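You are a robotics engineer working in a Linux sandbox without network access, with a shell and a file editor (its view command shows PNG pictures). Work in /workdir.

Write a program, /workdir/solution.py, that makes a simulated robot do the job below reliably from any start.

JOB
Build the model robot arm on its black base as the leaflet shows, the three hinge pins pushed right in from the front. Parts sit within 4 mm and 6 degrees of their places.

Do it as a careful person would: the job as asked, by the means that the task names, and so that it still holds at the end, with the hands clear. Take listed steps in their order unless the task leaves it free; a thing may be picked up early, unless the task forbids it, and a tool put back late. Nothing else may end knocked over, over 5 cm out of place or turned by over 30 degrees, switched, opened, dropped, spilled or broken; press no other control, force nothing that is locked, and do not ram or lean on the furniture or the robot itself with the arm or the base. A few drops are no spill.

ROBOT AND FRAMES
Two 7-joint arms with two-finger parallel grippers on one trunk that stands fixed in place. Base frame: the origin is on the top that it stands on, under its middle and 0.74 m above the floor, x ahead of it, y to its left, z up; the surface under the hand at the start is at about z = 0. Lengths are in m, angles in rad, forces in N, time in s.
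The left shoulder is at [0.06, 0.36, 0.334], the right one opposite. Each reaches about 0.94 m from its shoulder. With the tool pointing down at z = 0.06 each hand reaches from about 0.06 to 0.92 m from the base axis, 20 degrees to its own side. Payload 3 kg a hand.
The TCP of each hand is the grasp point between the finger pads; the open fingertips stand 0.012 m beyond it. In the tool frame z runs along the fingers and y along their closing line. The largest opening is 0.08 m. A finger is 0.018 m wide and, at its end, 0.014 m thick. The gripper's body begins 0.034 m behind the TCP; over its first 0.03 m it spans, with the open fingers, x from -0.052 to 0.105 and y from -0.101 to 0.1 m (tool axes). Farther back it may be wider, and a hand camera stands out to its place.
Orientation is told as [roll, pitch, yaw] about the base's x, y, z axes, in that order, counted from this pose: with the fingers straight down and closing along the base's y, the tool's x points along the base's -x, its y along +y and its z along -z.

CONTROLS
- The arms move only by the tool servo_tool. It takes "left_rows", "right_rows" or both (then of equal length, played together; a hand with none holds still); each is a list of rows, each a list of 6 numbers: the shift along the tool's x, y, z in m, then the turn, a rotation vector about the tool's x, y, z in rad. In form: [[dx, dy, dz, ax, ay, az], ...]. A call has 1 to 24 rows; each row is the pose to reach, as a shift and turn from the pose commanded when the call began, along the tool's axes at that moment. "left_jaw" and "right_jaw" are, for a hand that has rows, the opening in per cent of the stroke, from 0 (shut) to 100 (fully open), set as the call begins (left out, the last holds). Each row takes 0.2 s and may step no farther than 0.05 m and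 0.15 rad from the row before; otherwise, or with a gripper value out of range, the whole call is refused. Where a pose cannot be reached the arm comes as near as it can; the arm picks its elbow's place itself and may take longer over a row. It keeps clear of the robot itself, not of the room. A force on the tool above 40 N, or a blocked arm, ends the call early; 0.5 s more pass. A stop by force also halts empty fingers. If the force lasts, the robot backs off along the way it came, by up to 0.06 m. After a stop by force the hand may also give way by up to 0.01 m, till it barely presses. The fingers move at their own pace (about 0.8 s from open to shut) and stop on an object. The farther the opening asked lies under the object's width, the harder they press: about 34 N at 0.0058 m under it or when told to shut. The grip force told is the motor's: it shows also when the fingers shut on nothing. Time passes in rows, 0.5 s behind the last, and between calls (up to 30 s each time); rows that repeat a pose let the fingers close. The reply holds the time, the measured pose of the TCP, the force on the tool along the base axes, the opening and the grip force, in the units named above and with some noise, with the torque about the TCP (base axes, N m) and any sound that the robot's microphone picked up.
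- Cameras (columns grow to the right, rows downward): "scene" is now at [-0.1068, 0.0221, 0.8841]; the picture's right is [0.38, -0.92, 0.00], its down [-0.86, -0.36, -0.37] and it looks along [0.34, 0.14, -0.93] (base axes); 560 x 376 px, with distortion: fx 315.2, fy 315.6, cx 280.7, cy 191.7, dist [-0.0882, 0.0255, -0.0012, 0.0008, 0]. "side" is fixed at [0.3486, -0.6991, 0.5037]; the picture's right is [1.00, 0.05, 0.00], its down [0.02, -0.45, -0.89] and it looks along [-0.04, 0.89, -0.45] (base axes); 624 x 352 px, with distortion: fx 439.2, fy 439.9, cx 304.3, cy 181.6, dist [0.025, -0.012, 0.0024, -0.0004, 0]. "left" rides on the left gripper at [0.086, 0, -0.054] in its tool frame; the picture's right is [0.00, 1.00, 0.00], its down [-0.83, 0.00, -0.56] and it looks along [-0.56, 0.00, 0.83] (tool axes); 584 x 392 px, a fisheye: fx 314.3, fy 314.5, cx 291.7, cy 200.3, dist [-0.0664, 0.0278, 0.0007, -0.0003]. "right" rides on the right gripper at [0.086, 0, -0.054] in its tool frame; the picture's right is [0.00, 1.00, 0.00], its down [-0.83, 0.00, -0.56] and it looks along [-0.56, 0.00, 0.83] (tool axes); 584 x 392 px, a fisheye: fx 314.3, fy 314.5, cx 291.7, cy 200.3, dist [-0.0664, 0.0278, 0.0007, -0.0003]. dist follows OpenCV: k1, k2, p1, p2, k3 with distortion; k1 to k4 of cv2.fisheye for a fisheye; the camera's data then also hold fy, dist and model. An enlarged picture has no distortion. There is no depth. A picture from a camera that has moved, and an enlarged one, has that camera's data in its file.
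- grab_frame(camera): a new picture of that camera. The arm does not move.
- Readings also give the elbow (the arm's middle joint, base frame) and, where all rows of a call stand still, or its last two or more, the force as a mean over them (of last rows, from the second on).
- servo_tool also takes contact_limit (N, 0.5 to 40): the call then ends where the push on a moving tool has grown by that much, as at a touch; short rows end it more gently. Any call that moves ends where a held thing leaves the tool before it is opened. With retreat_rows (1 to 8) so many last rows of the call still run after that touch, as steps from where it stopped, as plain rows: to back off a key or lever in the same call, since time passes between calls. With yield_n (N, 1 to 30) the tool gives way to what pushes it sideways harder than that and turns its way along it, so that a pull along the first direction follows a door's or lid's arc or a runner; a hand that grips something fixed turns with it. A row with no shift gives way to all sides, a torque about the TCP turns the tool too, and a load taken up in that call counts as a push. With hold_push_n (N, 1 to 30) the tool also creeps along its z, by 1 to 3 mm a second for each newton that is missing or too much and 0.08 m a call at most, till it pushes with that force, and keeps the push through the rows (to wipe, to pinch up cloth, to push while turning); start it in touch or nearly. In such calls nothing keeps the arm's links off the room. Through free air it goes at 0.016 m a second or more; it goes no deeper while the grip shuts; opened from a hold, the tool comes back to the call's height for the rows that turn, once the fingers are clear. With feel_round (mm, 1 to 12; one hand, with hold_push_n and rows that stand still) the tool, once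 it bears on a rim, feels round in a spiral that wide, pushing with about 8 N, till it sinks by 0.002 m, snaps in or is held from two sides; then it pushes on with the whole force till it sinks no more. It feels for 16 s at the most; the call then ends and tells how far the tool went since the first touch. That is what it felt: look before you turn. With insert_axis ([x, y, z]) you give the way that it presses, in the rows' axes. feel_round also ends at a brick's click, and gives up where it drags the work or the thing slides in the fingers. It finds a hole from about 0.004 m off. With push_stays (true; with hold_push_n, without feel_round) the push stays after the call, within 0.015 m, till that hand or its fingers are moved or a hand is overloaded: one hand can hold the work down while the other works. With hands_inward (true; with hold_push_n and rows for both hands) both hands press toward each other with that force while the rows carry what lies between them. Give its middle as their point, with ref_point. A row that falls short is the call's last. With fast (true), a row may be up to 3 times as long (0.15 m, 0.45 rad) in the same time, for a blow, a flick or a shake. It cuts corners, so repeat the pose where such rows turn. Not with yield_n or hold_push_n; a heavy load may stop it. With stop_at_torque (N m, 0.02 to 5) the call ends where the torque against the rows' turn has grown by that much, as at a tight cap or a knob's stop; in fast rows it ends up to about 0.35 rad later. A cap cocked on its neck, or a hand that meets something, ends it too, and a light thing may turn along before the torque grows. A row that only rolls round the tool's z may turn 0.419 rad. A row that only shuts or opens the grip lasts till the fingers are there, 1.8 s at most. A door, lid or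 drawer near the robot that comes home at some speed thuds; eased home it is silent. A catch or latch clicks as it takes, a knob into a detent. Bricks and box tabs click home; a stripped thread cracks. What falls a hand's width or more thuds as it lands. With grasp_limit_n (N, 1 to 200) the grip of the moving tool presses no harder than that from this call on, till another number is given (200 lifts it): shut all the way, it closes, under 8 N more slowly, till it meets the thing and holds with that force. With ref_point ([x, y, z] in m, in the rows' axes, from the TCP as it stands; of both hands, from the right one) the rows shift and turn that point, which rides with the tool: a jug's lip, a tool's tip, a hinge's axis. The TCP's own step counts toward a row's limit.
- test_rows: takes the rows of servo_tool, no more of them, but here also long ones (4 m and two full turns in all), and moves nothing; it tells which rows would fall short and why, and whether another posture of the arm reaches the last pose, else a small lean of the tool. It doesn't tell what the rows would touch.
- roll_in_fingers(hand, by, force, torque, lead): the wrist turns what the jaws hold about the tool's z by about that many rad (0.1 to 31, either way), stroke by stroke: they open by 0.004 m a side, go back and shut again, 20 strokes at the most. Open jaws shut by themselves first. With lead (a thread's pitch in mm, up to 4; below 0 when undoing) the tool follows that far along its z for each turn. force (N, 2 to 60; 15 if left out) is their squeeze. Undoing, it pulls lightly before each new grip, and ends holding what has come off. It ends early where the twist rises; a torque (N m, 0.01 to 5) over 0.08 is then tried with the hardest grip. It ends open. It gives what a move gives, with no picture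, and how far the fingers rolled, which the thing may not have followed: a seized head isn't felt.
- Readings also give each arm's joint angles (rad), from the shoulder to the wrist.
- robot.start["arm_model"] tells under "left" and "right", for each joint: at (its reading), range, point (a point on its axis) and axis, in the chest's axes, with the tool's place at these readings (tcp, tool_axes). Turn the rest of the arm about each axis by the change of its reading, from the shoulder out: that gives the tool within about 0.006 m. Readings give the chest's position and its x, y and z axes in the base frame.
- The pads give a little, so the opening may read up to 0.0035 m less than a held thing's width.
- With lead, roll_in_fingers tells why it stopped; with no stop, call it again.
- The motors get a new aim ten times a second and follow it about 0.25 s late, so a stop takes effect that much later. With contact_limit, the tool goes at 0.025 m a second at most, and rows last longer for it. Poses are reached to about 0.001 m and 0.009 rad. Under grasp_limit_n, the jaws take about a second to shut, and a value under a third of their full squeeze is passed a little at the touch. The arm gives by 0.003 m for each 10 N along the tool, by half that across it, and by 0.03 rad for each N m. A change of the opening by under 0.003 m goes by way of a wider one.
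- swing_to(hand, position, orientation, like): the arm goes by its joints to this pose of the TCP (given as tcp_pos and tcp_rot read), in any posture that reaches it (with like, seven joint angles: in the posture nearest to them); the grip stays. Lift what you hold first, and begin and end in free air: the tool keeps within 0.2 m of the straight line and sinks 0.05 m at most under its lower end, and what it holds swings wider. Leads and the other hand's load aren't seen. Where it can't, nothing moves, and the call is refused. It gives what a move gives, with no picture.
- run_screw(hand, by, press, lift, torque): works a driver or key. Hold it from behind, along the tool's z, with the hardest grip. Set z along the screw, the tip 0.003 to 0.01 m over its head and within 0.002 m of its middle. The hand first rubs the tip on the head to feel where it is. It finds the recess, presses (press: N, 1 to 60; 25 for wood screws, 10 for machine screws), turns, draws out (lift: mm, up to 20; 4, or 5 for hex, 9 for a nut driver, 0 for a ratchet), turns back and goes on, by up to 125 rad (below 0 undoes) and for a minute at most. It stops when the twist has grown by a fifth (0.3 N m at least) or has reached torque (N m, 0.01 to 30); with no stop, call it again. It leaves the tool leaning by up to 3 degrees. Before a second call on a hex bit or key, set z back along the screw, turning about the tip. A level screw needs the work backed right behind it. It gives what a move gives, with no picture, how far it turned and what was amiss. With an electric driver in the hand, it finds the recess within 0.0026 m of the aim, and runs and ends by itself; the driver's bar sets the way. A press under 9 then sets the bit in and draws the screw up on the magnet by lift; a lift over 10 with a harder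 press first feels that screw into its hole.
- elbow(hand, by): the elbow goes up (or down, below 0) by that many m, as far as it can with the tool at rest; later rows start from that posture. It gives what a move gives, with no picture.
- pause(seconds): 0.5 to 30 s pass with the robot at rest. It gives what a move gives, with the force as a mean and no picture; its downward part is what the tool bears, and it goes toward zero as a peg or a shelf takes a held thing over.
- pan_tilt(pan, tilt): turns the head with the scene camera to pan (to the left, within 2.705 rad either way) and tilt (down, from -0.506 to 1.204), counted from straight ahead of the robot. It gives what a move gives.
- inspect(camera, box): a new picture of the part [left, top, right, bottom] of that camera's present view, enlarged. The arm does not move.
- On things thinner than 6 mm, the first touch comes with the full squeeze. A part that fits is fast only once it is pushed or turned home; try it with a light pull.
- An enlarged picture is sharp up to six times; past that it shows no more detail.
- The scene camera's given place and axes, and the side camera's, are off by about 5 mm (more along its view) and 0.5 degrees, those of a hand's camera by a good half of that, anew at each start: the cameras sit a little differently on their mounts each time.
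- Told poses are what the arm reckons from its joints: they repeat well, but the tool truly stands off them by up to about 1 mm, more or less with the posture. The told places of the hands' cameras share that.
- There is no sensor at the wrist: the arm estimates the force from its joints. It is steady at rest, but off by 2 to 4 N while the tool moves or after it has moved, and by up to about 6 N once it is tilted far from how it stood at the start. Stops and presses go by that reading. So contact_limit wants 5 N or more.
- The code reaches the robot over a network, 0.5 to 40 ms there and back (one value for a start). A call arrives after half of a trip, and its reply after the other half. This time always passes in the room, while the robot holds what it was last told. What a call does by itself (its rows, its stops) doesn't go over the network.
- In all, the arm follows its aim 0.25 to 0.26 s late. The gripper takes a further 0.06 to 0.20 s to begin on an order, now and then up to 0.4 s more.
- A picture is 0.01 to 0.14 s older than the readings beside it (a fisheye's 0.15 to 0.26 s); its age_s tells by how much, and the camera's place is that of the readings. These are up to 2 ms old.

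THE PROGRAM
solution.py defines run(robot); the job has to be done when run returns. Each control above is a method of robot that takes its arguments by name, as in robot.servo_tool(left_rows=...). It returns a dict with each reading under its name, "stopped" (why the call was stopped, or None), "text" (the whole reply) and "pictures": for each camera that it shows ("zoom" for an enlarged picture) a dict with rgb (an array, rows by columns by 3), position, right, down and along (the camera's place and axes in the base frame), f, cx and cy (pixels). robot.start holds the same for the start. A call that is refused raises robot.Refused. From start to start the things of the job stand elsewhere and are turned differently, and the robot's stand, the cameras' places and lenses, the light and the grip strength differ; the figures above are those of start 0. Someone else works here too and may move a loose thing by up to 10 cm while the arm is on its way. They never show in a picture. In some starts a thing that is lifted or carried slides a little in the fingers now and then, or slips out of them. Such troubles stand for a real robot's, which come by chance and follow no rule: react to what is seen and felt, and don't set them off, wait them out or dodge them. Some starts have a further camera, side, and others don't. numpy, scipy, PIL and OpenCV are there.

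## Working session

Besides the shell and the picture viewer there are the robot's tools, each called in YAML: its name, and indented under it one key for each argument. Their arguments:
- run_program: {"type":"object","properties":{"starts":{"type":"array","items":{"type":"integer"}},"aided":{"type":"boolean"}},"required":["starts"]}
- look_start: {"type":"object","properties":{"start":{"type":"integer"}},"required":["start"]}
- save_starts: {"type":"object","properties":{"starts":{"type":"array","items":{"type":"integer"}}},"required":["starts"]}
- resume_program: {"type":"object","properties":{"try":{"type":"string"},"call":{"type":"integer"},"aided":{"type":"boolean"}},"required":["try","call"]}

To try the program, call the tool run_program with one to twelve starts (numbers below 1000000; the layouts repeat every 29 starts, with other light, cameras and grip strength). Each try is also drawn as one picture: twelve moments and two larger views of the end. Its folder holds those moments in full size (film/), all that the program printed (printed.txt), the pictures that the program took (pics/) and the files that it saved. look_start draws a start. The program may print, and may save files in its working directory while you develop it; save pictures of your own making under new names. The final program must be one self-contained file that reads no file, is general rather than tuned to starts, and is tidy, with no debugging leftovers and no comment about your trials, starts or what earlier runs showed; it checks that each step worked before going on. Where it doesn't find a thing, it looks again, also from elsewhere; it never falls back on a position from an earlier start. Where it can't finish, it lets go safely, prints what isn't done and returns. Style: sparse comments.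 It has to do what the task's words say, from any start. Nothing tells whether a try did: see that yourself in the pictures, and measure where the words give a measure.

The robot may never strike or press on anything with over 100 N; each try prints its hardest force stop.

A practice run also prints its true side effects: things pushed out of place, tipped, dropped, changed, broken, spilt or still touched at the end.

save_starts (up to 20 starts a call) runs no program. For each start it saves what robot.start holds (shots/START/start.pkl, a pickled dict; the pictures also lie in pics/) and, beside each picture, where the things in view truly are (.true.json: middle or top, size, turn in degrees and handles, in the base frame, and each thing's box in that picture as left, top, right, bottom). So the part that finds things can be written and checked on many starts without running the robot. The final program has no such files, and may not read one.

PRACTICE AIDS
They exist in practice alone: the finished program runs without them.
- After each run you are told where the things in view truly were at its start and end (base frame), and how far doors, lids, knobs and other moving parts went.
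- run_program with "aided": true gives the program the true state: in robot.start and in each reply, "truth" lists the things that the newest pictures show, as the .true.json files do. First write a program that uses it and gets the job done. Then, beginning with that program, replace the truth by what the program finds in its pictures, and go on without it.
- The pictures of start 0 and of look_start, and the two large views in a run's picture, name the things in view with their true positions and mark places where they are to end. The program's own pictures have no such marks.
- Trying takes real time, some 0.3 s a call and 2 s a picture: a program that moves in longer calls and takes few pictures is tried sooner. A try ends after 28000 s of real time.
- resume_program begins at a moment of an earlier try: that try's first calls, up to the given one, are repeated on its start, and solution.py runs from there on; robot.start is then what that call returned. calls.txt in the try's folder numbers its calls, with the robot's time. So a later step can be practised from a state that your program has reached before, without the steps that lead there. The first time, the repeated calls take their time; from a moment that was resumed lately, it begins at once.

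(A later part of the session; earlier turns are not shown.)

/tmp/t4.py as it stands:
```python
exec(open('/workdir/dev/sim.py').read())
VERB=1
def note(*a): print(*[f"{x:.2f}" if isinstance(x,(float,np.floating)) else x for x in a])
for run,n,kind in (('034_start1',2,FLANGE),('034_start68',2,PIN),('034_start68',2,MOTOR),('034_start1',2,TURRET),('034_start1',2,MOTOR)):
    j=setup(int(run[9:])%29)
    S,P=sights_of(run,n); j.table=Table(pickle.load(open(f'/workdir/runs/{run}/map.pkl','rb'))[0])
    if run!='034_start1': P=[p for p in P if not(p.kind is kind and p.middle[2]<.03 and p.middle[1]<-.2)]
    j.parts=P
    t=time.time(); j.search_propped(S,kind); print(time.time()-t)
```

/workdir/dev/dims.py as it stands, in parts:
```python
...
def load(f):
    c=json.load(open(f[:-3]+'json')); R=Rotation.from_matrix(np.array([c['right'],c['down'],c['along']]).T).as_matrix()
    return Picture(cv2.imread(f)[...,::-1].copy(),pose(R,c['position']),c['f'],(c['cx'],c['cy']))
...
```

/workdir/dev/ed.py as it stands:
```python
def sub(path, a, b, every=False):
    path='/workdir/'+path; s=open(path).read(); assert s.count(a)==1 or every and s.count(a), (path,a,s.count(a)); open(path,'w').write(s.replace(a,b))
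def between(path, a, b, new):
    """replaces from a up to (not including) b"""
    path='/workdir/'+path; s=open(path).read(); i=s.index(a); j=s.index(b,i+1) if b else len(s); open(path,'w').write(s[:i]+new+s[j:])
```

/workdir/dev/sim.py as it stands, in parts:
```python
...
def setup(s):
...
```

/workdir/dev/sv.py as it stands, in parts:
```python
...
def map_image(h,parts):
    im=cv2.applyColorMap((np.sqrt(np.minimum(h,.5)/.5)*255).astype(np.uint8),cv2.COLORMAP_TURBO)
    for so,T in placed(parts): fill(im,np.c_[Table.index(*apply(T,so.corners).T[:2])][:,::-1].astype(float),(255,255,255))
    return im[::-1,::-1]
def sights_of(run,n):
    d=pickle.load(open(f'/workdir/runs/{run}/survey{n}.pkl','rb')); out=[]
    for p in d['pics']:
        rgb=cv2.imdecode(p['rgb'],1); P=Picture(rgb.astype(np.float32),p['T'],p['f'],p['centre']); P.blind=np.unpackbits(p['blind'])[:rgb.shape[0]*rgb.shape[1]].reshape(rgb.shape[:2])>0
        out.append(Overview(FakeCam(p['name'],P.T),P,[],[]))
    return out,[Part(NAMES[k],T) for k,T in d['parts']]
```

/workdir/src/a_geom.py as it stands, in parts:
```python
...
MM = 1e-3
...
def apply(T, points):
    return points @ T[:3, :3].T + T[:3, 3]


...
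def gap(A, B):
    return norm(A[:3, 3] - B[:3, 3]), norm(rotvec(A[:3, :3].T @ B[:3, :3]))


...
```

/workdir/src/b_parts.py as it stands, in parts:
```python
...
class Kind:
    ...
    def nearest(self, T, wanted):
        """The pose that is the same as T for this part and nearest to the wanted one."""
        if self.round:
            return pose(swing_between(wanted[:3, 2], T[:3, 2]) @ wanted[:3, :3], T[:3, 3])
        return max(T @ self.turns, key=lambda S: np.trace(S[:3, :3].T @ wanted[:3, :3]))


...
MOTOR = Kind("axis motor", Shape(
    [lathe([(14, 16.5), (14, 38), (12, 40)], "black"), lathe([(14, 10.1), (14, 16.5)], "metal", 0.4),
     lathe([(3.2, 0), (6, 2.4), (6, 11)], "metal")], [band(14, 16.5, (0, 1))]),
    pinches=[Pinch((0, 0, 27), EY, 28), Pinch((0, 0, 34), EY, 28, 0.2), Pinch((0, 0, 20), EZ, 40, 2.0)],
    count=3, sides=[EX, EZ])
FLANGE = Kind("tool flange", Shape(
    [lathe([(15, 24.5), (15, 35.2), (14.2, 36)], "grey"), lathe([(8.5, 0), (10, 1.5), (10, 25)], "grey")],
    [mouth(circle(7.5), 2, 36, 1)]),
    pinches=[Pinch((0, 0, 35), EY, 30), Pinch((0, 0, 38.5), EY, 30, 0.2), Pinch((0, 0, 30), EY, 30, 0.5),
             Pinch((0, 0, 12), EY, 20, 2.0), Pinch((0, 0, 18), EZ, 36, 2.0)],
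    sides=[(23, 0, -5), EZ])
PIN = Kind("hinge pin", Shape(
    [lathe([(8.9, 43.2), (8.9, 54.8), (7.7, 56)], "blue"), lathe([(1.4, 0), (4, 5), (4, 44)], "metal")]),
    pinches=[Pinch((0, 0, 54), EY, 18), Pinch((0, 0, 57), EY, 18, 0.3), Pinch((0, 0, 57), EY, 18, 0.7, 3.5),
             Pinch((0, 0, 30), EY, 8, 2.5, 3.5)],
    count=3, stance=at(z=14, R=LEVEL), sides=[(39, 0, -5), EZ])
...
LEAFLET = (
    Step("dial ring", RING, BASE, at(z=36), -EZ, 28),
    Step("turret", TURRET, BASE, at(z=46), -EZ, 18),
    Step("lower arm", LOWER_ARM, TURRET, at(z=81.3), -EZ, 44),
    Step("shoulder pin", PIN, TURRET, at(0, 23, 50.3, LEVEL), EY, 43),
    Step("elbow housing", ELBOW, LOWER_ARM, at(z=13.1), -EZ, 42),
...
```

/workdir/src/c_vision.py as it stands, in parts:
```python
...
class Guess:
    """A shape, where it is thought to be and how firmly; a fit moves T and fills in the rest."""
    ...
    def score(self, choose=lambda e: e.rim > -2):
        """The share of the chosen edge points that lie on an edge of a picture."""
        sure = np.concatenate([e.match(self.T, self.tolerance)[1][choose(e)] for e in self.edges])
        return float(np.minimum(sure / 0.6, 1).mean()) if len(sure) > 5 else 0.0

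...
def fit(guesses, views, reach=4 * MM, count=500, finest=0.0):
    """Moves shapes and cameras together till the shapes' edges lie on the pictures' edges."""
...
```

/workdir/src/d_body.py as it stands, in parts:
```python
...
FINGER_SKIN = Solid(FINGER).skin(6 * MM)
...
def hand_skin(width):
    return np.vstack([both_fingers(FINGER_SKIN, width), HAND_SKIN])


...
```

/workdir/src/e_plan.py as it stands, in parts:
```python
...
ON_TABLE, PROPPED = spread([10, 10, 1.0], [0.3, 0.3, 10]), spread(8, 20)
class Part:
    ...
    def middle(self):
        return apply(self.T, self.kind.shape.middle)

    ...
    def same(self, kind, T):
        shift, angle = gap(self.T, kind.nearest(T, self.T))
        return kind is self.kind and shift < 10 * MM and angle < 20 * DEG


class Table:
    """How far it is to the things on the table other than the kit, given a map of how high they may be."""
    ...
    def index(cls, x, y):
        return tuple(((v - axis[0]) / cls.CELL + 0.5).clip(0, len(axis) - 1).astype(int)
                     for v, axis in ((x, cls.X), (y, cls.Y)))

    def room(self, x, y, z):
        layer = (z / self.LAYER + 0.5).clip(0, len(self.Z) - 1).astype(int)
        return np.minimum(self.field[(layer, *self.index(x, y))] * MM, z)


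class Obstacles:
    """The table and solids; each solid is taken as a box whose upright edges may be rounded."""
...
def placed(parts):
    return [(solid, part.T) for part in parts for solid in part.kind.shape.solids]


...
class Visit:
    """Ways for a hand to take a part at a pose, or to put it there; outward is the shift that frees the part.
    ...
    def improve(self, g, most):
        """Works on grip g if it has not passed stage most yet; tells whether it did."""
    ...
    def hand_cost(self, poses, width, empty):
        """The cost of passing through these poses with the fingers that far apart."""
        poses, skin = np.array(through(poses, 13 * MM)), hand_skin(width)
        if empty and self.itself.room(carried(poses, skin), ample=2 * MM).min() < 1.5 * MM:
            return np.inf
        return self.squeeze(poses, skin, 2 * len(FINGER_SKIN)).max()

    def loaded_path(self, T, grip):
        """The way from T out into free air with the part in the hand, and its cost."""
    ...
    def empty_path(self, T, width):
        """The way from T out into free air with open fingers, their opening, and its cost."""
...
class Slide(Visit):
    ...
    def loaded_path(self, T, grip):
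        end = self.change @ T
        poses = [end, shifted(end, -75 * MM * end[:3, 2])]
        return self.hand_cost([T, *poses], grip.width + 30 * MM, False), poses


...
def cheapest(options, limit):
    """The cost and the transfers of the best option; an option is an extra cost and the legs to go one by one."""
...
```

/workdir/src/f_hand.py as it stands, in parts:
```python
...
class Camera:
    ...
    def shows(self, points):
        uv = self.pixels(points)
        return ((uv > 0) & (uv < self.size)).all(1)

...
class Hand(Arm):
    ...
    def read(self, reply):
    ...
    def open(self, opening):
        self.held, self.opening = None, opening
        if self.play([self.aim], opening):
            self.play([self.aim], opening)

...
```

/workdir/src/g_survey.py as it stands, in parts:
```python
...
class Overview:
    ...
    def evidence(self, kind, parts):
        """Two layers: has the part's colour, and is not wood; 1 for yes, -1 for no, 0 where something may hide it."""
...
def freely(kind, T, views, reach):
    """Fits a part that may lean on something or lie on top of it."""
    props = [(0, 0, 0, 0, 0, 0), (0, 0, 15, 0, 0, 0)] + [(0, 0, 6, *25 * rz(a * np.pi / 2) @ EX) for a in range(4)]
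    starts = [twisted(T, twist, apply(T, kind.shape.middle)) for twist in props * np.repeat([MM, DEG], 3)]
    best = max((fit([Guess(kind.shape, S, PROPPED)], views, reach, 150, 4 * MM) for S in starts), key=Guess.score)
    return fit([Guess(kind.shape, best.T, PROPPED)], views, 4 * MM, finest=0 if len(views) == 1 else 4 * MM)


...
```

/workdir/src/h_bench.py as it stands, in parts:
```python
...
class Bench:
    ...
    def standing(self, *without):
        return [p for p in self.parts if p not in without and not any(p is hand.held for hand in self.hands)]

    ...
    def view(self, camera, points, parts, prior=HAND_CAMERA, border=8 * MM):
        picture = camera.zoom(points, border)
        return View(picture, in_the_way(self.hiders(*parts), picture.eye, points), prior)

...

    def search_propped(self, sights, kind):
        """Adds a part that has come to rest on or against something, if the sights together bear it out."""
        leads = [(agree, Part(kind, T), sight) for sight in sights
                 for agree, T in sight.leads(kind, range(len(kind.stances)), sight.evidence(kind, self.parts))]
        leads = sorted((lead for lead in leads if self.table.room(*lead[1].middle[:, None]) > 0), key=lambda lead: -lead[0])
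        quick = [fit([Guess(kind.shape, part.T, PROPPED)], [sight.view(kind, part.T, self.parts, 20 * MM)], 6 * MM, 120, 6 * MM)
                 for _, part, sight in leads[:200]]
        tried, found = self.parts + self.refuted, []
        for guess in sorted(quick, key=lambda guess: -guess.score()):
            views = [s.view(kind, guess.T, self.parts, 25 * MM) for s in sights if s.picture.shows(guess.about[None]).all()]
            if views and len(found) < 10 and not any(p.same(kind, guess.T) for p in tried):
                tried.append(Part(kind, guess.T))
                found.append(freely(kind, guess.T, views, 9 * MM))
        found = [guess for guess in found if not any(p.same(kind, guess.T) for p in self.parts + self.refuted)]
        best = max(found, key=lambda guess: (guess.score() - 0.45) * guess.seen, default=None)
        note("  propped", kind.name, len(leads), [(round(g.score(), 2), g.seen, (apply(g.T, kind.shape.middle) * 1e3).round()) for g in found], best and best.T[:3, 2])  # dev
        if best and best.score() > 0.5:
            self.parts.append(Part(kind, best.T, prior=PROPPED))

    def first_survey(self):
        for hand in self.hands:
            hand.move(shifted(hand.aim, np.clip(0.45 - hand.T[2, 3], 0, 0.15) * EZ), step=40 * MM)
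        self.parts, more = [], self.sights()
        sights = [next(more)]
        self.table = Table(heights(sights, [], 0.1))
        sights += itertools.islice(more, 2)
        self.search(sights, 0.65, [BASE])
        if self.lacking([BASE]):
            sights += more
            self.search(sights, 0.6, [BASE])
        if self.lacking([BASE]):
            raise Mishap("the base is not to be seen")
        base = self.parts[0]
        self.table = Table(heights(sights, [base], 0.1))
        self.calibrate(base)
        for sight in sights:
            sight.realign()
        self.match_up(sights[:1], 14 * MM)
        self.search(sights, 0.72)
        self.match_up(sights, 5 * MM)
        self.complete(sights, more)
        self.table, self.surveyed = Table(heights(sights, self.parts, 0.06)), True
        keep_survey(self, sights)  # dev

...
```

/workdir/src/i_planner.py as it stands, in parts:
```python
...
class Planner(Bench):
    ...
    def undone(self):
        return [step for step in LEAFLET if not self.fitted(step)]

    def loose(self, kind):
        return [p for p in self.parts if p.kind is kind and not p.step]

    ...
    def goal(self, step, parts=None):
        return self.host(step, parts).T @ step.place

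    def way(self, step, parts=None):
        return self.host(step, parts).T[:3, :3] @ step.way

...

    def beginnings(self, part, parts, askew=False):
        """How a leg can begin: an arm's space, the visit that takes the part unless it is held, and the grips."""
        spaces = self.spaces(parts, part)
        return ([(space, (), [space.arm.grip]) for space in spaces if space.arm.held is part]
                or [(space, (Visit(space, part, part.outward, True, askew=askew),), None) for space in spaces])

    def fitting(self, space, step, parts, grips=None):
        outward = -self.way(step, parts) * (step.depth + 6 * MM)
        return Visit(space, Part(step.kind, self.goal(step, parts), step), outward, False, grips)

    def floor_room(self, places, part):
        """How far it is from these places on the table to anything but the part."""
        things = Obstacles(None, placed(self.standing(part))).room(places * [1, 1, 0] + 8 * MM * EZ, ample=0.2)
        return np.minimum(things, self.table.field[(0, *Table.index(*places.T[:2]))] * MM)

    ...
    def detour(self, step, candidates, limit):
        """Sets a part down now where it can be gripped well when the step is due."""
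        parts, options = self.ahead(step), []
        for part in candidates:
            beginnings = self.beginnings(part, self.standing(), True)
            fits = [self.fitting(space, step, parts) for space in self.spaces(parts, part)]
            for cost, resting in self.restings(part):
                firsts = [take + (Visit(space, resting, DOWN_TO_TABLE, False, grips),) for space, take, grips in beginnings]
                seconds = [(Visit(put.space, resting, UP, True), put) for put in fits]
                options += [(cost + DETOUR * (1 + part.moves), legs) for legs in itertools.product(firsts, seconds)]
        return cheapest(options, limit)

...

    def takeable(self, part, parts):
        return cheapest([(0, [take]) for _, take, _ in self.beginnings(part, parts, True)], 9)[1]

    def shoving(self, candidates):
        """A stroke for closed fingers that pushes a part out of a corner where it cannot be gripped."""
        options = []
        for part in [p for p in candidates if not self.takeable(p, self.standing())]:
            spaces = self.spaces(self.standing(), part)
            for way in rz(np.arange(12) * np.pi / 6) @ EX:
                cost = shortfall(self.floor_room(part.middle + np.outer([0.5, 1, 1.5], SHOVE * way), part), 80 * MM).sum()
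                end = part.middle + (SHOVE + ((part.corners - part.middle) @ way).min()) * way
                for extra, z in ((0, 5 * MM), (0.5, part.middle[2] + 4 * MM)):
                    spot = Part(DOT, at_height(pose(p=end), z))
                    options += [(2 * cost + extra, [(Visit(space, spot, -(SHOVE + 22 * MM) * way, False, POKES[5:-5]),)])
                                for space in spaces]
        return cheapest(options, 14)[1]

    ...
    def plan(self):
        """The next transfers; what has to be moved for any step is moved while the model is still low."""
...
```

View /tmp/crop.png

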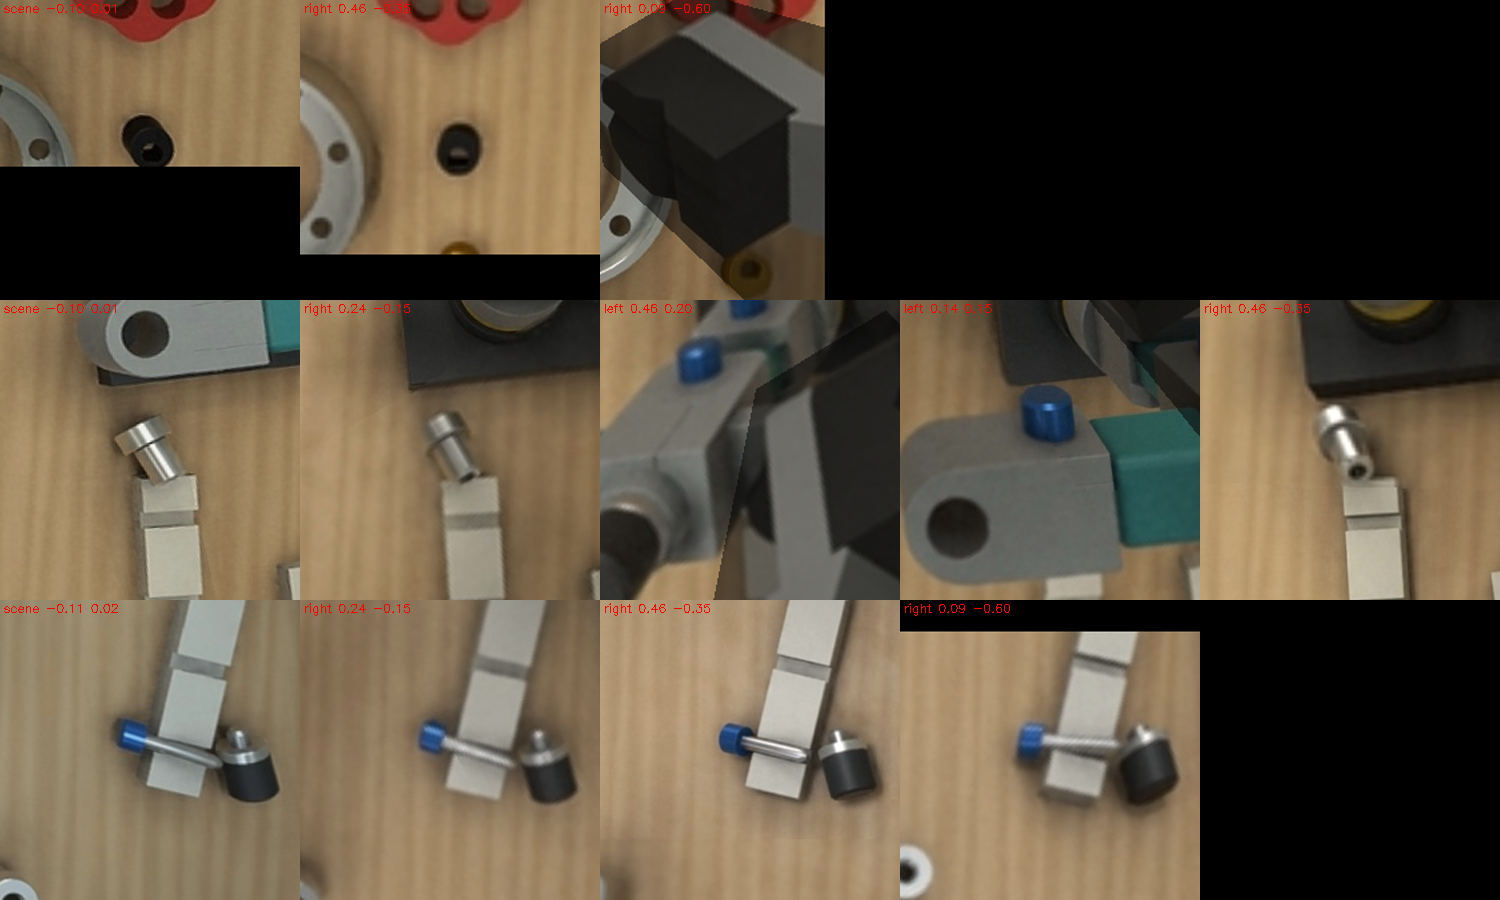

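```bash
cd /workdir; export OMP_NUM_THREADS=1 OPENBLAS_NUM_THREADS=1; cat > /tmp/e.py <<'EOF'
exec(open('/workdir/dev/ed.py').read())
between('src/h_bench.py','    def search_propped','    def first_survey','''    def search_propped(self, sights, kind):
        """Adds a part that has come to rest on or against something, if the sights together bear it out."""
        taken, tried, found = Obstacles(None, placed(self.parts)), [], []

        def likely(T):
            return (self.table.floor(apply(T, kind.shape.middle)) > 0 and not any(p.same(kind, T) for p in self.refuted)
                    and taken.room(apply(T, kind.shape.points[::25])).min() > -12 * MM)

        def refined(T):
            showing = [sight for sight in sights if sight.picture.shows(Part(kind, T).middle[None]).all()]
            return showing and freely(kind, T, [sight.view(kind, T, self.parts, 25 * MM) for sight in showing], 9 * MM)

        def merit(guess):
            return (guess.score() - 0.45) * guess.seen

        leads = sorted(((agree, T, sight) for sight in sights
                        for agree, T in sight.leads(kind, range(len(kind.stances)), sight.evidence(kind, self.parts))
                        if likely(T)), key=lambda lead: -lead[0])
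        quick = [fit([Guess(kind.shape, T, PROPPED)], [sight.view(kind, T, self.parts, 20 * MM)], 6 * MM, 120, 6 * MM)
                 for _, T, sight in leads[:200]]
        for guess in sorted(quick, key=lambda guess: -guess.score()):
            if len(found) < 10 and likely(guess.T) and not any(p.same(kind, guess.T) for p in tried):
                tried.append(Part(kind, guess.T))
                found += filter(None, [refined(guess.T)])
        for _ in range(2):
            found += filter(None, [refined(guess.T) for guess in sorted(found, key=merit)[-2:]])
        best = max((guess for guess in found if likely(guess.T)), key=merit, default=None)
        note("  propped", kind.name, len(leads), [(round(g.score(), 2), g.seen, (apply(g.T, kind.shape.middle) * 1e3).round()) for g in found], best and (best.score(), apply(best.T, kind.shape.middle), best.T[:3, 2]))  # dev
        if best and best.score() > 0.5:
            self.parts.append(Part(kind, best.T, prior=PROPPED))

''')
sub('src/e_plan.py','''    def room(self, x, y, z):
        layer''','''    def floor(self, places):
        return self.field[(0, *self.index(*places.T[:2]))] * MM

    def room(self, x, y, z):
        layer''')
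sub('src/i_planner.py','self.table.field[(0, *Table.index(*places.T[:2]))] * MM','self.table.floor(places)')
EOF
python /tmp/e.py; cat dev/ed.py; python /tmp/t4.py 2>&1 | cut -c1-900
```

```text
def sub(path, a, b, every=False):
    path='/workdir/'+path; s=open(path).read(); assert s.count(a)==1 or every and s.count(a), (path,a,s.count(a)); open(path,'w').write(s.replace(a,b))
def between(path, a, b, new):
    """replaces from a up to (not including) b"""
    path='/workdir/'+path; s=open(path).read(); i=s.index(a); j=s.index(b,i+1) if b else len(s); open(path,'w').write(s[:i]+new+s[j:])
  propped tool flange 97 [(0.57, 383, array([290., -99.,  23.])), (0.35, 378, array([289., -87.,   4.])), (0.61, 377, array([ 285., -101.,   18.])), (0.41, 376, array([294., -98.,  13.])), (0.52, 400, array([ 289., -100.,   15.])), (0.43, 401, array([288., -99.,  10.])), (0.48, 444, array([291., -97.,  17.])), (0.62, 330, array([ 293., -102.,   10.])), (0.48, 373, array([288., -97.,  38.])), (0.45, 358, array([291., -96.,  15.])), (0.73, 344, array([ 290., -101.,   19.])), (0.72, 348, array([ 290., -101.,   19.])), (0.73, 341, array([ 290., -101.,   19.])), (0.72, 346, array([ 290., -101.,   19.]))] (0.7257938256172163, array([ 0.29 , -0.101,  0.019]), array([-0.41 ,  0.857, -0.312]))
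4.586200714111328
  propped hinge pin 470 [(0.82, 313, array([ 310., -277.,   15.])), (0.56, 299, array([ 305., -287.,   14.])), (0.5, 277, array([ 305., -259.,   10.])), (0.55, 225, array([ 306., -262.,    9.])), (0.61, 311, array([ 299., -273.,   28.])), (0.74, 310, array([ 310., -278.,   14.])), (0.71, 301, array([ 309., -281.,   15.])), (0.68, 284, array([ 309., -280.,   12.])), (0.81, 305, array([ 310., -278.,   15.])), (0.32, 227, array([ 240., -529.,   13.])), (0.81, 312, array([ 310., -278.,   15.])), (0.83, 315, array([ 310., -277.,   15.])), (0.83, 315, array([ 310., -277.,   15.])), (0.82, 317, array([ 310., -277.,   15.]))] (0.8318794522071685, array([ 0.31 , -0.277,  0.015]), array([-0.941,  0.22 , -0.258]))
4.435831069946289
  propped axis motor 279 [(0.22, 236, array([453.,  76.,  35.])), (0.25, 353, array([474., 106.,  19.])), (0.72, 478, array([ 356., -286.,   16.])), (0.73, 488, array([ 356., -286.,   15.])), (0.32, 336, array([467.,  94.,  22.])), (0.5, 445, array([ 358., -291.,   24.])), (0.43, 414, array([ 354., -292.,   27.])), (0.44, 433, array([ 352., -294.,   20.])), (0.59, 411, array([ 351., -297.,   14.])), (0.45, 460, array([ 343., -291.,   30.])), (0.74, 475, array([ 355., -286.,   16.])), (0.74, 479, array([ 356., -287.,   15.])), (0.74, 488, array([ 356., -286.,   15.])), (0.74, 479, array([ 356., -287.,   15.]))] (0.7351013637992732, array([ 0.356, -0.286,  0.015]), array([ 0.255, -0.967,  0.009]))
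4.129757404327393
  propped turret 1 [(0.32, 689, array([286., -30.,  37.])), (0.31, 685, array([285., -30.,  37.])), (0.31, 676, array([282., -29.,  37.])), (0.31, 685, array([285., -30.,  37.]))] (0.31503737840550233, array([ 0.286, -0.03 ,  0.037]), array([-0.228,  0.962, -0.151]))
6.055134057998657
  propped axis motor 124 [(0.16, 372, array([ 234., -153.,   23.])), (0.21, 344, array([163.,  77.,   9.])), (0.19, 328, array([172.,  82.,   4.])), (0.51, 189, array([373.,  -0.,  34.])), (0.27, 144, array([366.,  15.,  32.])), (0.43, 133, array([371.,   3.,  27.])), (0.56, 110, array([376.,  -1.,  20.])), (0.24, 365, array([ 227., -137.,   26.])), (0.35, 127, array([377.,  25.,  22.])), (0.69, 189, array([ 396., -678.,   11.])), (0.57, 189, array([377.,   2.,  27.])), (0.81, 174, array([ 406., -688.,   -1.])), (0.81, 174, array([ 406., -688.,   -1.])), (0.8, 162, array([ 406., -694.,   -5.]))] (0.5699190731286846, array([0.377, 0.002, 0.027]), array([-0.343, -0.594,  0.728]))
2.9842727184295654
```

```bash
cd /workdir; export OMP_NUM_THREADS=1 OPENBLAS_NUM_THREADS=1; cat > /tmp/e.py <<'EOF'
exec(open('/workdir/dev/ed.py').read())
sub('src/h_bench.py','def likely(T):','def likely(T, overlap=12 * MM):')
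sub('src/h_bench.py','.min() > -12 * MM)','.min() > -overlap)')
sub('src/h_bench.py','for guess in found if likely(guess.T)), key','for guess in found if likely(guess.T, 4 * MM)), key')
EOF
python /tmp/e.py; python /tmp/t4.py 2>&1 | sed 's/\[(.*)\] //' | cut -c1-200
cat > /tmp/t5.py <<'EOF'
exec(open('/workdir/dev/sim.py').read())
def note(*a): print(*[f"{x:.2f}" if isinstance(x,(float,np.floating)) else x for x in a])
for run,n,kind in (('034_start1',2,FLANGE),('034_start68',2,MOTOR)):
    j=setup(int(run[9:])%29)
    S,P=sights_of(run,n); j.table=Table(pickle.load(open(f'/workdir/runs/{run}/map.pkl','rb'))[0])
    j.parts=P
    for st in LEAFLET:
        try: G=j.goal(st)
        except StopIteration: break
        for p in j.parts:
            if p.kind is st.kind and not p.step and gap(p.kind.nearest(p.T,G),G)[0]<.01: p.step=st
    if run=='034_start68':
        j.parts=[p for p in j.parts if not(p.kind is PIN and p.middle[2]<.03 and p.middle[1]<-.2)]; j.search_propped(S,PIN)
    else: j.search_propped(S,kind)
    print([(s.title) for s in j.undone()],[(p.kind.name,p.middle) for p in j.parts if not p.step])
    for k in range(12):
        if not j.undone(): break
        t0=time.time(); tr=j.plan()
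        if not tr: print('none'); break
        t=tr[0]; print('>>',j.undone()[0].title,t.part.kind.name,t.hand.name,bool(t.goal.step),'grip',t.grip.cost,t.grip.width,'take',t.take.cost,t.take.T[:3,2],'put',t.put.cost,t.goal.middle,t.goal.T[:3,2],time.time()-t0)
        if t.goal.step: t.part.step=t.goal.step
        else: t.part.moves+=1
        t.part.T=t.goal.T
    p=[p for p in sights_of(run,n)[1] if p.kind is MOTOR and p.middle[1]<-.2]
EOF
python /tmp/t5.py 2>&1 | sed 's/\[(0.*)\] //'| cut -c1-400
```

```text
  propped tool flange 97 (0.7257938256172163, array([ 0.29 , -0.101,  0.019]), array([-0.41 ,  0.857, -0.312]))
4.13219690322876
  propped hinge pin 470 (0.8318794522071685, array([ 0.31 , -0.277,  0.015]), array([-0.941,  0.22 , -0.258]))
3.8518259525299072
  propped axis motor 279 (0.7351013637992732, array([ 0.356, -0.286,  0.015]), array([ 0.255, -0.967,  0.009]))
3.5953471660614014
  propped turret 1 None
5.657642364501953
  propped axis motor 124 (0.5118957883167372, array([ 0.373, -0.   ,  0.034]), array([0.904, 0.424, 0.05 ]))
2.7790961265563965
Still running in the background as job /tmp/bash_jobs.1000/e0967a4d1903 (pid 10501).
```

```bash
cat /tmp/bash_jobs.1000/e0967a4d1903/stdout | tail -20; ps aux | grep t5.py | head -3
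```

```text
  propped tool flange 97 (0.7257938256172163, array([ 0.29 , -0.101,  0.019]), array([-0.41 ,  0.857, -0.312]))
4.13219690322876
  propped hinge pin 470 (0.8318794522071685, array([ 0.31 , -0.277,  0.015]), array([-0.941,  0.22 , -0.258]))
3.8518259525299072
  propped axis motor 279 (0.7351013637992732, array([ 0.356, -0.286,  0.015]), array([ 0.255, -0.967,  0.009]))
3.5953471660614014
  propped turret 1 None
5.657642364501953
  propped axis motor 124 (0.5118957883167372, array([ 0.373, -0.   ,  0.034]), array([0.904, 0.424, 0.05 ]))
2.7790961265563965
agent    10530  0.0  0.0   4320  2620 ?        S    04:59   0:00 grep t5.py
```

```bash
kill -INT 10509; sleep 2; cat /tmp/bash_jobs.1000/e0967a4d1903/stdout | tail -n +11 | cut -c1-300 | tail -70
```

```text
  plan wrist housing 12.00 -0.50 1
  plan wrist pin 12.00 inf 0
  plan wrist pin 4.00 inf 0
  plan wrist pin -4.00 inf 0
  plan wrist pin -10.00 inf 0
  plan tool flange 12.00 1.31 1
  plan stylus 12.00 -0.23 1
  plan top motor 12.00 inf 0
  plan top motor 4.00 inf 0
  plan top motor -4.00 inf 0
  plan top motor -10.00 inf 0
>> top motor spot to press left False grip 0.0 0.0 take 0.2932543577183706 [ 0.  0. -1.] put 0.2932543577183706 [ 0.361 -0.295  0.019] [0. 0. 1.] 291.02459144592285
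  plan top motor 12.00 inf 0
  plan top motor 4.00 inf 0
  plan top motor -4.00 inf 0
  plan top motor -10.00 inf 0
>> top motor spot to press left False grip 0.0 0.0 take 0.2932543577183706 [ 0.  0. -1.] put 0.2932543577183706 [ 0.361 -0.295  0.019] [0. 0. 1.] 65.9850721359253
  plan top motor 12.00 inf 0
  plan top motor 4.00 inf 0
  plan top motor -4.00 inf 0
  plan top motor -10.00 inf 0
>> top motor spot to press left False grip 0.0 0.0 take 0.2932543577183706 [ 0.  0. -1.] put 0.2932543577183706 [ 0.361 -0.295  0.019] [0. 0. 1.] 67.97541213035583
  plan top motor 12.00 inf 0
  plan top motor 4.00 inf 0
  plan top motor -4.00 inf 0
  plan top motor -10.00 inf 0
>> top motor spot to press left False grip 0.0 0.0 take 0.2932543577183706 [ 0.  0. -1.] put 0.2932543577183706 [ 0.361 -0.295  0.019] [0. 0. 1.] 69.67081618309021
  plan top motor 12.00 inf 0
  plan top motor 4.00 inf 0
  plan top motor -4.00 inf 0
  plan top motor -10.00 inf 0
Traceback (most recent call last):
  File "/tmp/t5.py", line 18, in <module>
    t0=time.time(); tr=j.plan()
                       ~~~~~~^^
  File "/workdir/src/i_planner.py", line 266, in plan
    return self.prepare(step) or self.shoving(self.loose(step.kind))
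           ~~~~~~~~~~~~^^^^^^
  File "/workdir/src/i_planner.py", line 248, in prepare
    if transfers := transfers or trial.righting(candidates) or trial.clearing(step, candidates):
                                 ~~~~~~~~~~~~~~^^^^^^^^^^^^
  File "/workdir/src/i_planner.py", line 151, in righting
    return self.move_to(part, [(cost, p) for cost, p in self.restings(part) if p.T[2, :3] @ up > -0.7])
           ~~~~~~~~~~~~^^^^^^^^^^^^^^^^^^^^^^^^^^^^^^^^^^^^^^^^^^^^^^^^^^^^^^^^^^^^^^^^^^^^^^^^^^^^^^^^
  File "/workdir/src/i_planner.py", line 138, in move_to
    return cheapest([(cost, [take + (Visit(space, resting, DOWN_TO_TABLE, False, grips),)])
           ~~~~~~~~^^^^^^^^^^^^^^^^^^^^^^^^^^^^^^^^^^^^^^^^^^^^^^^^^^^^^^^^^^^^^^^^^^^^^^^^
  File "/workdir/src/e_plan.py", line 440, in cheapest
    if total(n) <= cost and not any(visit.improve(g, stage) for stage in range(3)
                                ~~~^^^^^^^^^^^^^^^^^^^^^^^^^^^^^^^^^^^^^^^^^^^^^^
  File "/workdir/src/e_plan.py", line 440, in <genexpr>
    if total(n) <= cost and not any(visit.improve(g, stage) for stage in range(3)
                                    ~~~~~~~~~~~~~^^^^^^^^^^
  File "/workdir/src/e_plan.py", line 332, in improve
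    np.minimum.at(least, index, self.arm_cost(q, hand_balls(grip.width, arm.side)))
                                ~~~~~~~~~~~~~^^^^^^^^^^^^^^^^^^^^^^^^^^^^^^^^^^^^^
  File "/workdir/src/e_plan.py", line 316, in arm_cost
    arm, room = self.space.arm, self.space.room(q, gear, True).min(1)
                                ~~~~~~~~~~~~~~~^^^^^^^^^^^^^^^
  File "/workdir/src/e_plan.py", line 125, in room
    (points, radii), owner = arm.balls(q, gear), np.r_[arm.owner, [7] * len(gear)]
                             ~~~~~~~~~^^^^^^^^^
  File "/workdir/src/d_body.py", line 109, in balls
    middles = [carried(frames[:, k], link[:, :3]) for k, link in enumerate(self.links)]
               ~~~~~~~^^^^^^^^^^^^^^^^^^^^^^^^^^^
KeyboardInterrupt
```

```bash
cat /tmp/bash_jobs.1000/e0967a4d1903/stdout | sed -n 11,32p | cut -c1-600
```

```text
  propped tool flange 97 (0.7257938256172163, array([ 0.29 , -0.101,  0.019]), array([-0.41 ,  0.857, -0.312]))
['tool flange', 'stylus'] [('base', array([ 0.326, -0.004,  0.032])), ('parts rack', array([ 0.409, -0.304,  0.018])), ('pin rest', array([ 0.305, -0.191,  0.006])), ('stylus', array([ 0.426, -0.423,  0.045])), ('tool flange', array([ 0.29 , -0.101,  0.019]))]
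  plan tool flange 12.00 6.19 2
>> tool flange tool flange left False grip 0.03488372093023251 0.03 take 1.8327371138338808 [-0.171  0.33  -0.928] put 2.016392236232599 [0.48  0.36  0.013] [0.846 0.489 0.212] 2.7828400135040283
  plan stylus 12.00 -0.17 1
  plan tool flange 12.00 0.60 1
>> tool flange tool flange left True grip 0.2 0.03 take 0.5399544562970999 [-0.588 -0.339 -0.734] put 0.6625634391346121 [ 0.198 -0.021  0.208] [-0.034 -0.002  0.999] 0.44301700592041016
  plan stylus 12.00 -0.17 1
>> stylus stylus right True grip 0.08333333333333337 0.014 take 0.20493404129867598 [-0.003  0.007 -1.   ] put 0.34157322648368144 [ 0.198 -0.021  0.202] [-0.034 -0.002  0.999] 0.036019086837768555
  propped hinge pin 470 (0.8318794522071685, array([ 0.31 , -0.277,  0.015]), array([-0.941,  0.22 , -0.258]))
['top motor', 'forearm', 'wrist housing', 'wrist pin', 'tool flange', 'stylus'] [('base', array([0.332, 0.029, 0.032])), ('pin rest', array([ 0.33 , -0.232,  0.008])), ('forearm', array([ 0.11 , -0.068,  0.016])), ('wrist housing', array([ 0.58 , -0.3  ,  0.018])), ('tool flange', array([ 0.211, -0.362,  0.018])), ('parts rack', array([ 0.427, -0.235,  0.019])), ('stylus', array([ 0.446, -0.354,  
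  plan top motor 12.00 inf 0
  plan top motor 4.00 inf 0
  plan top motor -4.00 inf 0
  plan top motor -10.00 inf 0
  plan forearm 12.00 0.40 1
  plan wrist housing 12.00 -0.50 1
  plan wrist pin 12.00 inf 0
  plan wrist pin 4.00 inf 0
  plan wrist pin -4.00 inf 0
  plan wrist pin -10.00 inf 0
  plan tool flange 12.00 1.31 1
```

```bash
cd /workdir; export OMP_NUM_THREADS=1 OPENBLAS_NUM_THREADS=1; cat > /tmp/e.py <<'EOF'
exec(open('/workdir/dev/ed.py').read())
between('src/i_planner.py','    def beginnings','    def fitting','''    def beginnings(self, part, parts, askew=False):
        """How a leg can begin: an arm's space, the visit that takes the part unless it is held, and the grips."""
        spaces = self.spaces(parts, part)
        return ([(space, (), [space.arm.grip]) for space in spaces if space.arm.held is part]
                or [(space, (Visit(space, part, part.outward, True, askew=askew),), None) for space in spaces])

    def holds_on(self, part, parts):
        """Those beginnings by which a part can be had at all, if need be gripped askew."""
        return [way for way in self.beginnings(part, parts, True) if not way[1] or cheapest([(0, [way[1]])], 11)[1]]

''')
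sub('src/i_planner.py','beginnings = self.beginnings(part, self.standing(), True)','beginnings = self.holds_on(part, self.standing())',True)
between('src/i_planner.py','    def takeable','    def shoving','')
sub('src/i_planner.py','self.takeable(','self.holds_on(',True)
EOF
python /tmp/e.py
cat > /tmp/t6.py <<'EOF'
exec(open('/workdir/dev/sim.py').read())
def note(*a): pass
run='034_start68'; j=setup(10)
S,P=sights_of(run,2); H=pickle.load(open(f'/workdir/runs/{run}/map.pkl','rb'))[0]; j.table=Table(H)
j.parts=P
for st in LEAFLET:
    try: G=j.goal(st)
    except StopIteration: break
    for p in j.parts:
        if p.kind is st.kind and not p.step and gap(p.kind.nearest(p.T,G),G)[0]<.01: p.step=st
j.parts=[p for p in j.parts if not(p.kind is PIN and p.middle[2]<.03 and p.middle[1]<-.2)]; j.search_propped(S,PIN)
im=map_image(H,j.parts); cv2.imwrite('/tmp/map.png',cv2.resize(im,None,fx=2,fy=2,interpolation=0))
for kind in (MOTOR,PIN):
    p=j.loose(kind)[0]; print(kind.name,p.middle,p.T[:3,2])
    for space,take,_ in j.beginnings(p,j.standing(),True):
        v=take[0]
        for st in range(3):
            for g in range(len(v.grips)):
                if np.isfinite(v.least[g]): 
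                    v.improve(g,st)
                    while st==2 and np.isfinite(v.least[g]) and v.improve(g,2): pass
            print(space.arm.name,st,[(round(v.grips[g].width*1e3),round(float(v.least[g]),1)) for g in range(len(v.grips)) if np.isfinite(v.least[g])][:14])
EOF
timeout 300 python /tmp/t6.py | cut -c1-300
```

```text
axis motor [ 0.357 -0.286  0.014] [ 0.257 -0.966  0.004]
left 0 [(28, 0.7), (28, 1.5), (28, 0.6), (28, 0.7), (28, 0.5), (28, 0.6), (28, 0.4), (28, 0.5), (28, 0.4), (28, 0.4), (28, 0.4), (28, 0.5), (28, 0.5), (28, 0.5)]
left 1 [(28, 0.3), (28, 1.3), (28, 0.2), (28, 0.5), (28, 0.1), (28, 0.4), (28, 0.0), (28, 0.2), (28, 0.1), (28, 0.2), (28, 0.2), (28, 0.4), (28, 0.9), (28, 1.1)]
left 2 []
right 0 [(28, 0.7), (28, 1.5), (28, 0.6), (28, 0.7), (28, 0.5), (28, 0.6), (28, 0.4), (28, 0.5), (28, 0.4), (28, 0.4), (28, 0.4), (28, 0.5), (28, 0.5), (28, 0.5)]
right 1 [(28, 0.6), (28, 1.1), (28, 0.4), (28, 0.5), (28, 0.5), (28, 0.4), (28, 0.2), (28, 0.2), (28, 0.2), (28, 0.2), (28, 0.3), (28, 0.3), (28, 0.2), (28, 0.3)]
right 2 []
hinge pin [ 0.31  -0.277  0.015] [-0.941  0.22  -0.258]
left 0 [(18, 1.5), (18, 1.7), (18, 0.8), (18, 0.8), (18, 0.5), (18, 0.4), (18, 0.4), (18, 0.4), (18, 0.4), (18, 0.4), (18, 0.4), (18, 0.4), (18, 0.4), (18, 0.5)]
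left 1 [(18, 1.1), (18, 1.4), (18, 0.4), (18, 0.5), (18, 0.0), (18, 0.1), (18, 0.0), (18, 0.1), (18, -0.0), (18, 0.1), (18, -0.0), (18, 0.1), (18, 0.0), (18, 0.1)]
left 2 []
right 0 [(18, 1.5), (18, 1.7), (18, 0.8), (18, 0.8), (18, 0.5), (18, 0.4), (18, 0.4), (18, 0.4), (18, 0.4), (18, 0.4), (18, 0.4), (18, 0.4), (18, 0.4), (18, 0.5)]
right 1 [(18, 1.3), (18, 1.5), (18, 0.8), (18, 0.8), (18, 0.4), (18, 0.3), (18, 0.3), (18, 0.5), (18, 0.6), (18, 0.5), (18, 0.5), (18, 0.5), (18, 0.5), (18, 0.5)]
right 2 []
```

View /tmp/map.png

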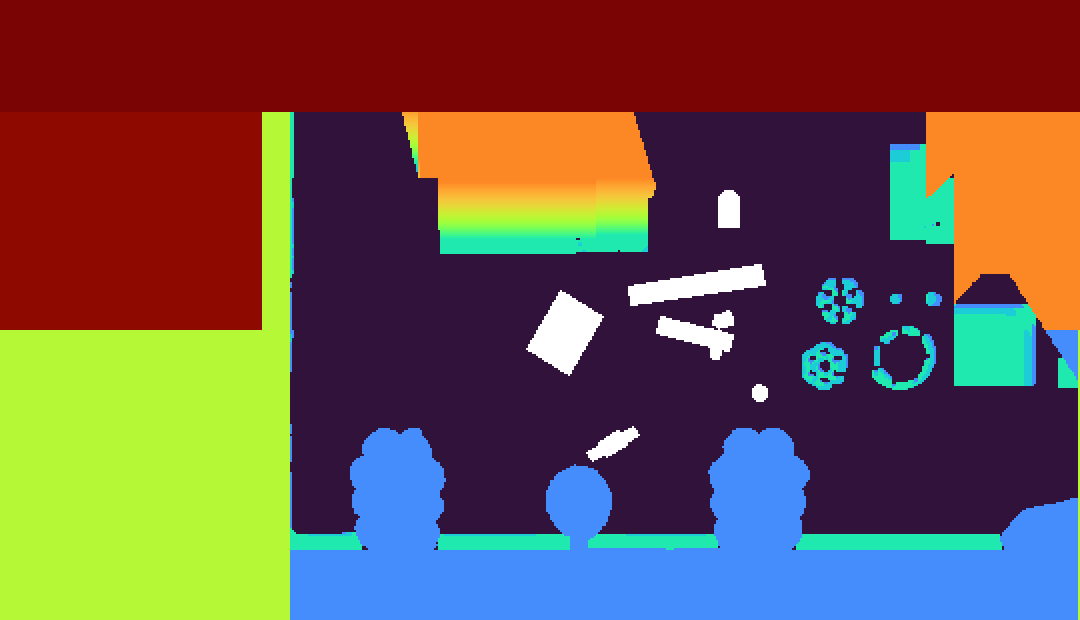

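```bash
cd /workdir; export OMP_NUM_THREADS=1 OPENBLAS_NUM_THREADS=1; sed -i '/^for kind in (MOTOR,PIN)/,$d' /tmp/t6.py; cp /tmp/t6.py /tmp/t7.py; cat >> /tmp/t7.py <<'EOF'
print([(p.kind.name,p.middle) for p in j.parts if not p.step])
for kind in (MOTOR,PIN):
    p=j.loose(kind)[0]
    space,(v,),_=j.beginnings(p,j.standing(),True)[1]
    for st in range(2):
        for g in range(len(v.grips)):
            if np.isfinite(v.least[g]): v.improve(g,st)
    for g in np.argsort(v.least)[:6]:
        k=v.costs[g].argmin(); T=v.tools[g,k]; grip=v.grips[g]
        print(kind.name,v.least[g],T[:3,3],T[:3,2],T[:3,1],v.loaded_path(T,grip)[0],v.empty_path(T,grip.width)[0], v.hand_cost([T,T],grip.width,False))
EOF
timeout 300 python /tmp/t7.py | cut -c1-700
```

```text
[('base', array([0.332, 0.029, 0.032])), ('pin rest', array([ 0.33 , -0.232,  0.008])), ('forearm', array([ 0.11 , -0.068,  0.016])), ('wrist housing', array([ 0.58 , -0.3  ,  0.018])), ('tool flange', array([ 0.211, -0.362,  0.018])), ('parts rack', array([ 0.427, -0.235,  0.019])), ('stylus', array([ 0.446, -0.354,  0.046])), ('axis motor', array([ 0.357, -0.286,  0.014])), ('hinge pin', array([ 0.31 , -0.277,  0.015]))]
axis motor 0.12076081314156234 [ 0.357 -0.286  0.018] [-0.167 -0.049 -0.985] [-0.257  0.966 -0.004] inf inf inf
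axis motor 0.18908943750755802 [ 0.361 -0.3    0.018] [-0.271  0.014 -0.963] [-0.934 -0.247  0.259] inf inf inf
axis motor 0.2100614846965776 [ 0.361 -0.3    0.018] [-0.271  0.014 -0.963] [ 0.934  0.247 -0.259] inf inf inf
axis motor 0.21175945697671356 [ 0.357 -0.286  0.018] [-0.249 -0.071 -0.966] [-0.257  0.966 -0.004] inf inf inf
axis motor 0.2140276968748664 [ 0.36  -0.3    0.018] [ 0.001 -0.004 -1.   ] [0.966 0.257 0.   ] inf inf inf
axis motor 0.2176854110764053 [ 0.358 -0.293  0.018] [-0.021  0.08  -0.997] [-0.966 -0.257 -0.   ] inf inf inf
hinge pin 0.2875712021248775 [ 0.31  -0.276  0.022] [-0.293 -0.094 -0.952] [-0.27  -0.947  0.177] inf inf inf
hinge pin 0.2956836656238477 [ 0.284 -0.271  0.012] [ 0.286 -0.254 -0.924] [ 0.27   0.947 -0.177] inf inf inf
hinge pin 0.2975701308555344 [ 0.286 -0.272  0.012] [-0.155  0.109 -0.982] [0.207 0.975 0.075] inf inf inf
hinge pin 0.29876585379512 [ 0.282 -0.27   0.011] [ 0.286 -0.254 -0.924] [ 0.27   0.947 -0.177] inf inf inf
hinge pin 0.30256984532879994 [ 0.286 -0.272  0.012] [-0.155  0.109 -0.982] [-0.207 -0.975 -0.075] inf inf inf
hinge pin 0.30641440942751846 [ 0.306 -0.275  0.021] [ 0.286 -0.254 -0.924] [ 0.27   0.947 -0.177] inf inf inf
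```

```bash
cd /workdir; export OMP_NUM_THREADS=1 OPENBLAS_NUM_THREADS=1; cat >> /tmp/t7.py <<'EOF'
        pts=apply(T,hand_skin(grip.width)); r=v.obstacles.room(pts); n=2*len(FINGER_SKIN)
        print('    ',r[:n].min(),pts[r[:n].argmin()],r[n:].min(),pts[n+r[n:].argmin()])
EOF
timeout 300 python /tmp/t7.py | tail -n +2| cut -c1-700; grep -n "FINGER_SKIN\|HAND_SKIN\|def hand_" -A3 src/d_body.py | head -70
```

```text
axis motor 0.12076081314156234 [ 0.357 -0.286  0.018] [-0.167 -0.049 -0.985] [-0.257  0.966 -0.004] inf inf inf
     -0.0028265917093825907 [ 0.338 -0.254  0.013] 0.01741493281657159 [ 0.422 -0.361  0.086]
axis motor 0.18908943750755802 [ 0.361 -0.3    0.018] [-0.271  0.014 -0.963] [-0.934 -0.247  0.259] inf inf inf
     -0.0019351182648539508 [ 0.386 -0.301 -0.002] 0.011793894013987814 [ 0.456 -0.296  0.026]
axis motor 0.2100614846965776 [ 0.361 -0.3    0.018] [-0.271  0.014 -0.963] [ 0.934  0.247 -0.259] inf inf inf
     -0.0019351182648539508 [ 0.386 -0.301 -0.002] 0.011273779643097653 [ 0.46  -0.295  0.025]
axis motor 0.21175945697671356 [ 0.357 -0.286  0.018] [-0.249 -0.071 -0.966] [-0.257  0.966 -0.004] inf inf inf
     -0.0019836014125196562 [ 0.338 -0.254  0.014] 0.011315170589571277 [ 0.428 -0.359  0.082]
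axis motor 0.2140276968748664 [ 0.36  -0.3    0.018] [ 0.001 -0.004 -1.   ] [0.966 0.257 0.   ] inf inf inf
     -0.0024280430607672744 [ 0.329 -0.298  0.013] 0.025689595342929306 [ 0.34  -0.286  0.052]
axis motor 0.2176854110764053 [ 0.358 -0.293  0.018] [-0.021  0.08  -0.997] [-0.966 -0.257 -0.   ] inf inf inf
     -0.0032211953416652725 [ 0.329 -0.291  0.006] 0.026619173134521005 [ 0.333 -0.287  0.053]
hinge pin 0.2875712021248775 [ 0.31  -0.276  0.022] [-0.293 -0.094 -0.952] [-0.27  -0.947  0.177] inf inf inf
     -0.004851177181878986 [ 0.32  -0.263  0.005] 0.017476292111104415 [ 0.363 -0.185  0.032]
hinge pin 0.2956836656238477 [ 0.284 -0.271  0.012] [ 0.286 -0.254 -0.924] [ 0.27   0.947 -0.177] inf inf inf
     -0.0061872909299666885 [ 0.286 -0.25  -0.006] 0.017885228809958523 [ 0.177 -0.224  0.018]
hinge pin 0.2975701308555344 [ 0.286 -0.272  0.012] [-0.155  0.109 -0.982] [0.207 0.975 0.075] inf inf inf
     -0.0028515604627454283 [ 0.288 -0.295 -0.003] 0.021814293338617216 [ 0.345 -0.282  0.049]
hinge pin 0.29876585379512 [ 0.282 -0.27   0.011] [ 0.286 -0.254 -0.924] [ 0.27   0.947 -0.177] inf inf inf
     -0.006960819463664537 [ 0.283 -0.25  -0.007] 0.017111700276260675 [ 0.174 -0.224  0.017]
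hinge pin 0.30256984532879994 [ 0.286 -0.272  0.012] [-0.155  0.109 -0.982] [-0.207 -0.975 -0.075] inf inf inf
     -0.0028515604627454283 [ 0.288 -0.295 -0.003] 0.01691246839847715 [ 0.368 -0.306  0.044]
hinge pin 0.30641440942751846 [ 0.306 -0.275  0.021] [ 0.286 -0.254 -0.924] [ 0.27   0.947 -0.177] inf inf inf
     -0.003339335551575871 [ 0.307 -0.287  0.012] 0.021124791046485212 [ 0.326 -0.174  0.037]
38:HAND_SKIN = np.vstack([s.skin(12 * MM) for s in HAND_SOLIDS])
39:FINGER_SKIN = Solid(FINGER).skin(6 * MM)
40-MIRROR = np.array([1, -1, 1])
41-
42-
--
48:def hand_skin(width):
49:    return np.vstack([both_fingers(FINGER_SKIN, width), HAND_SKIN])
50-
51-
52:def hand_corners(width):
53:    return np.vstack([both_fingers(FINGER_SKIN[::6], width), HAND_SKIN[::8]]
54-                     + [solid.corners for solid in HAND_SOLIDS[:3]])
55-
56-
57:def hand_shape(width):
58-    fingers = both_fingers((np.array(FINGER) * [1.1, 1.05, 1] + [0, -0.5, 0.8]) * MM, width).reshape(2, -1, 3) / MM
59-    shape = Hider(HAND_SOLIDS[:2] + [Solid(f) for f in fingers])
60-    shape.width = width  # dev
--
64:def hand_balls(width, side):
65-    body, finger = np.array(HAND_BALLS) * MM, np.array(FINGER_BALLS) * MM
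66-    fingers = np.c_[both_fingers(finger[:, :3], width), np.tile(finger[:, 3], 2)]
67-    return np.vstack([body * [1, side, 1, 1], fingers])
```

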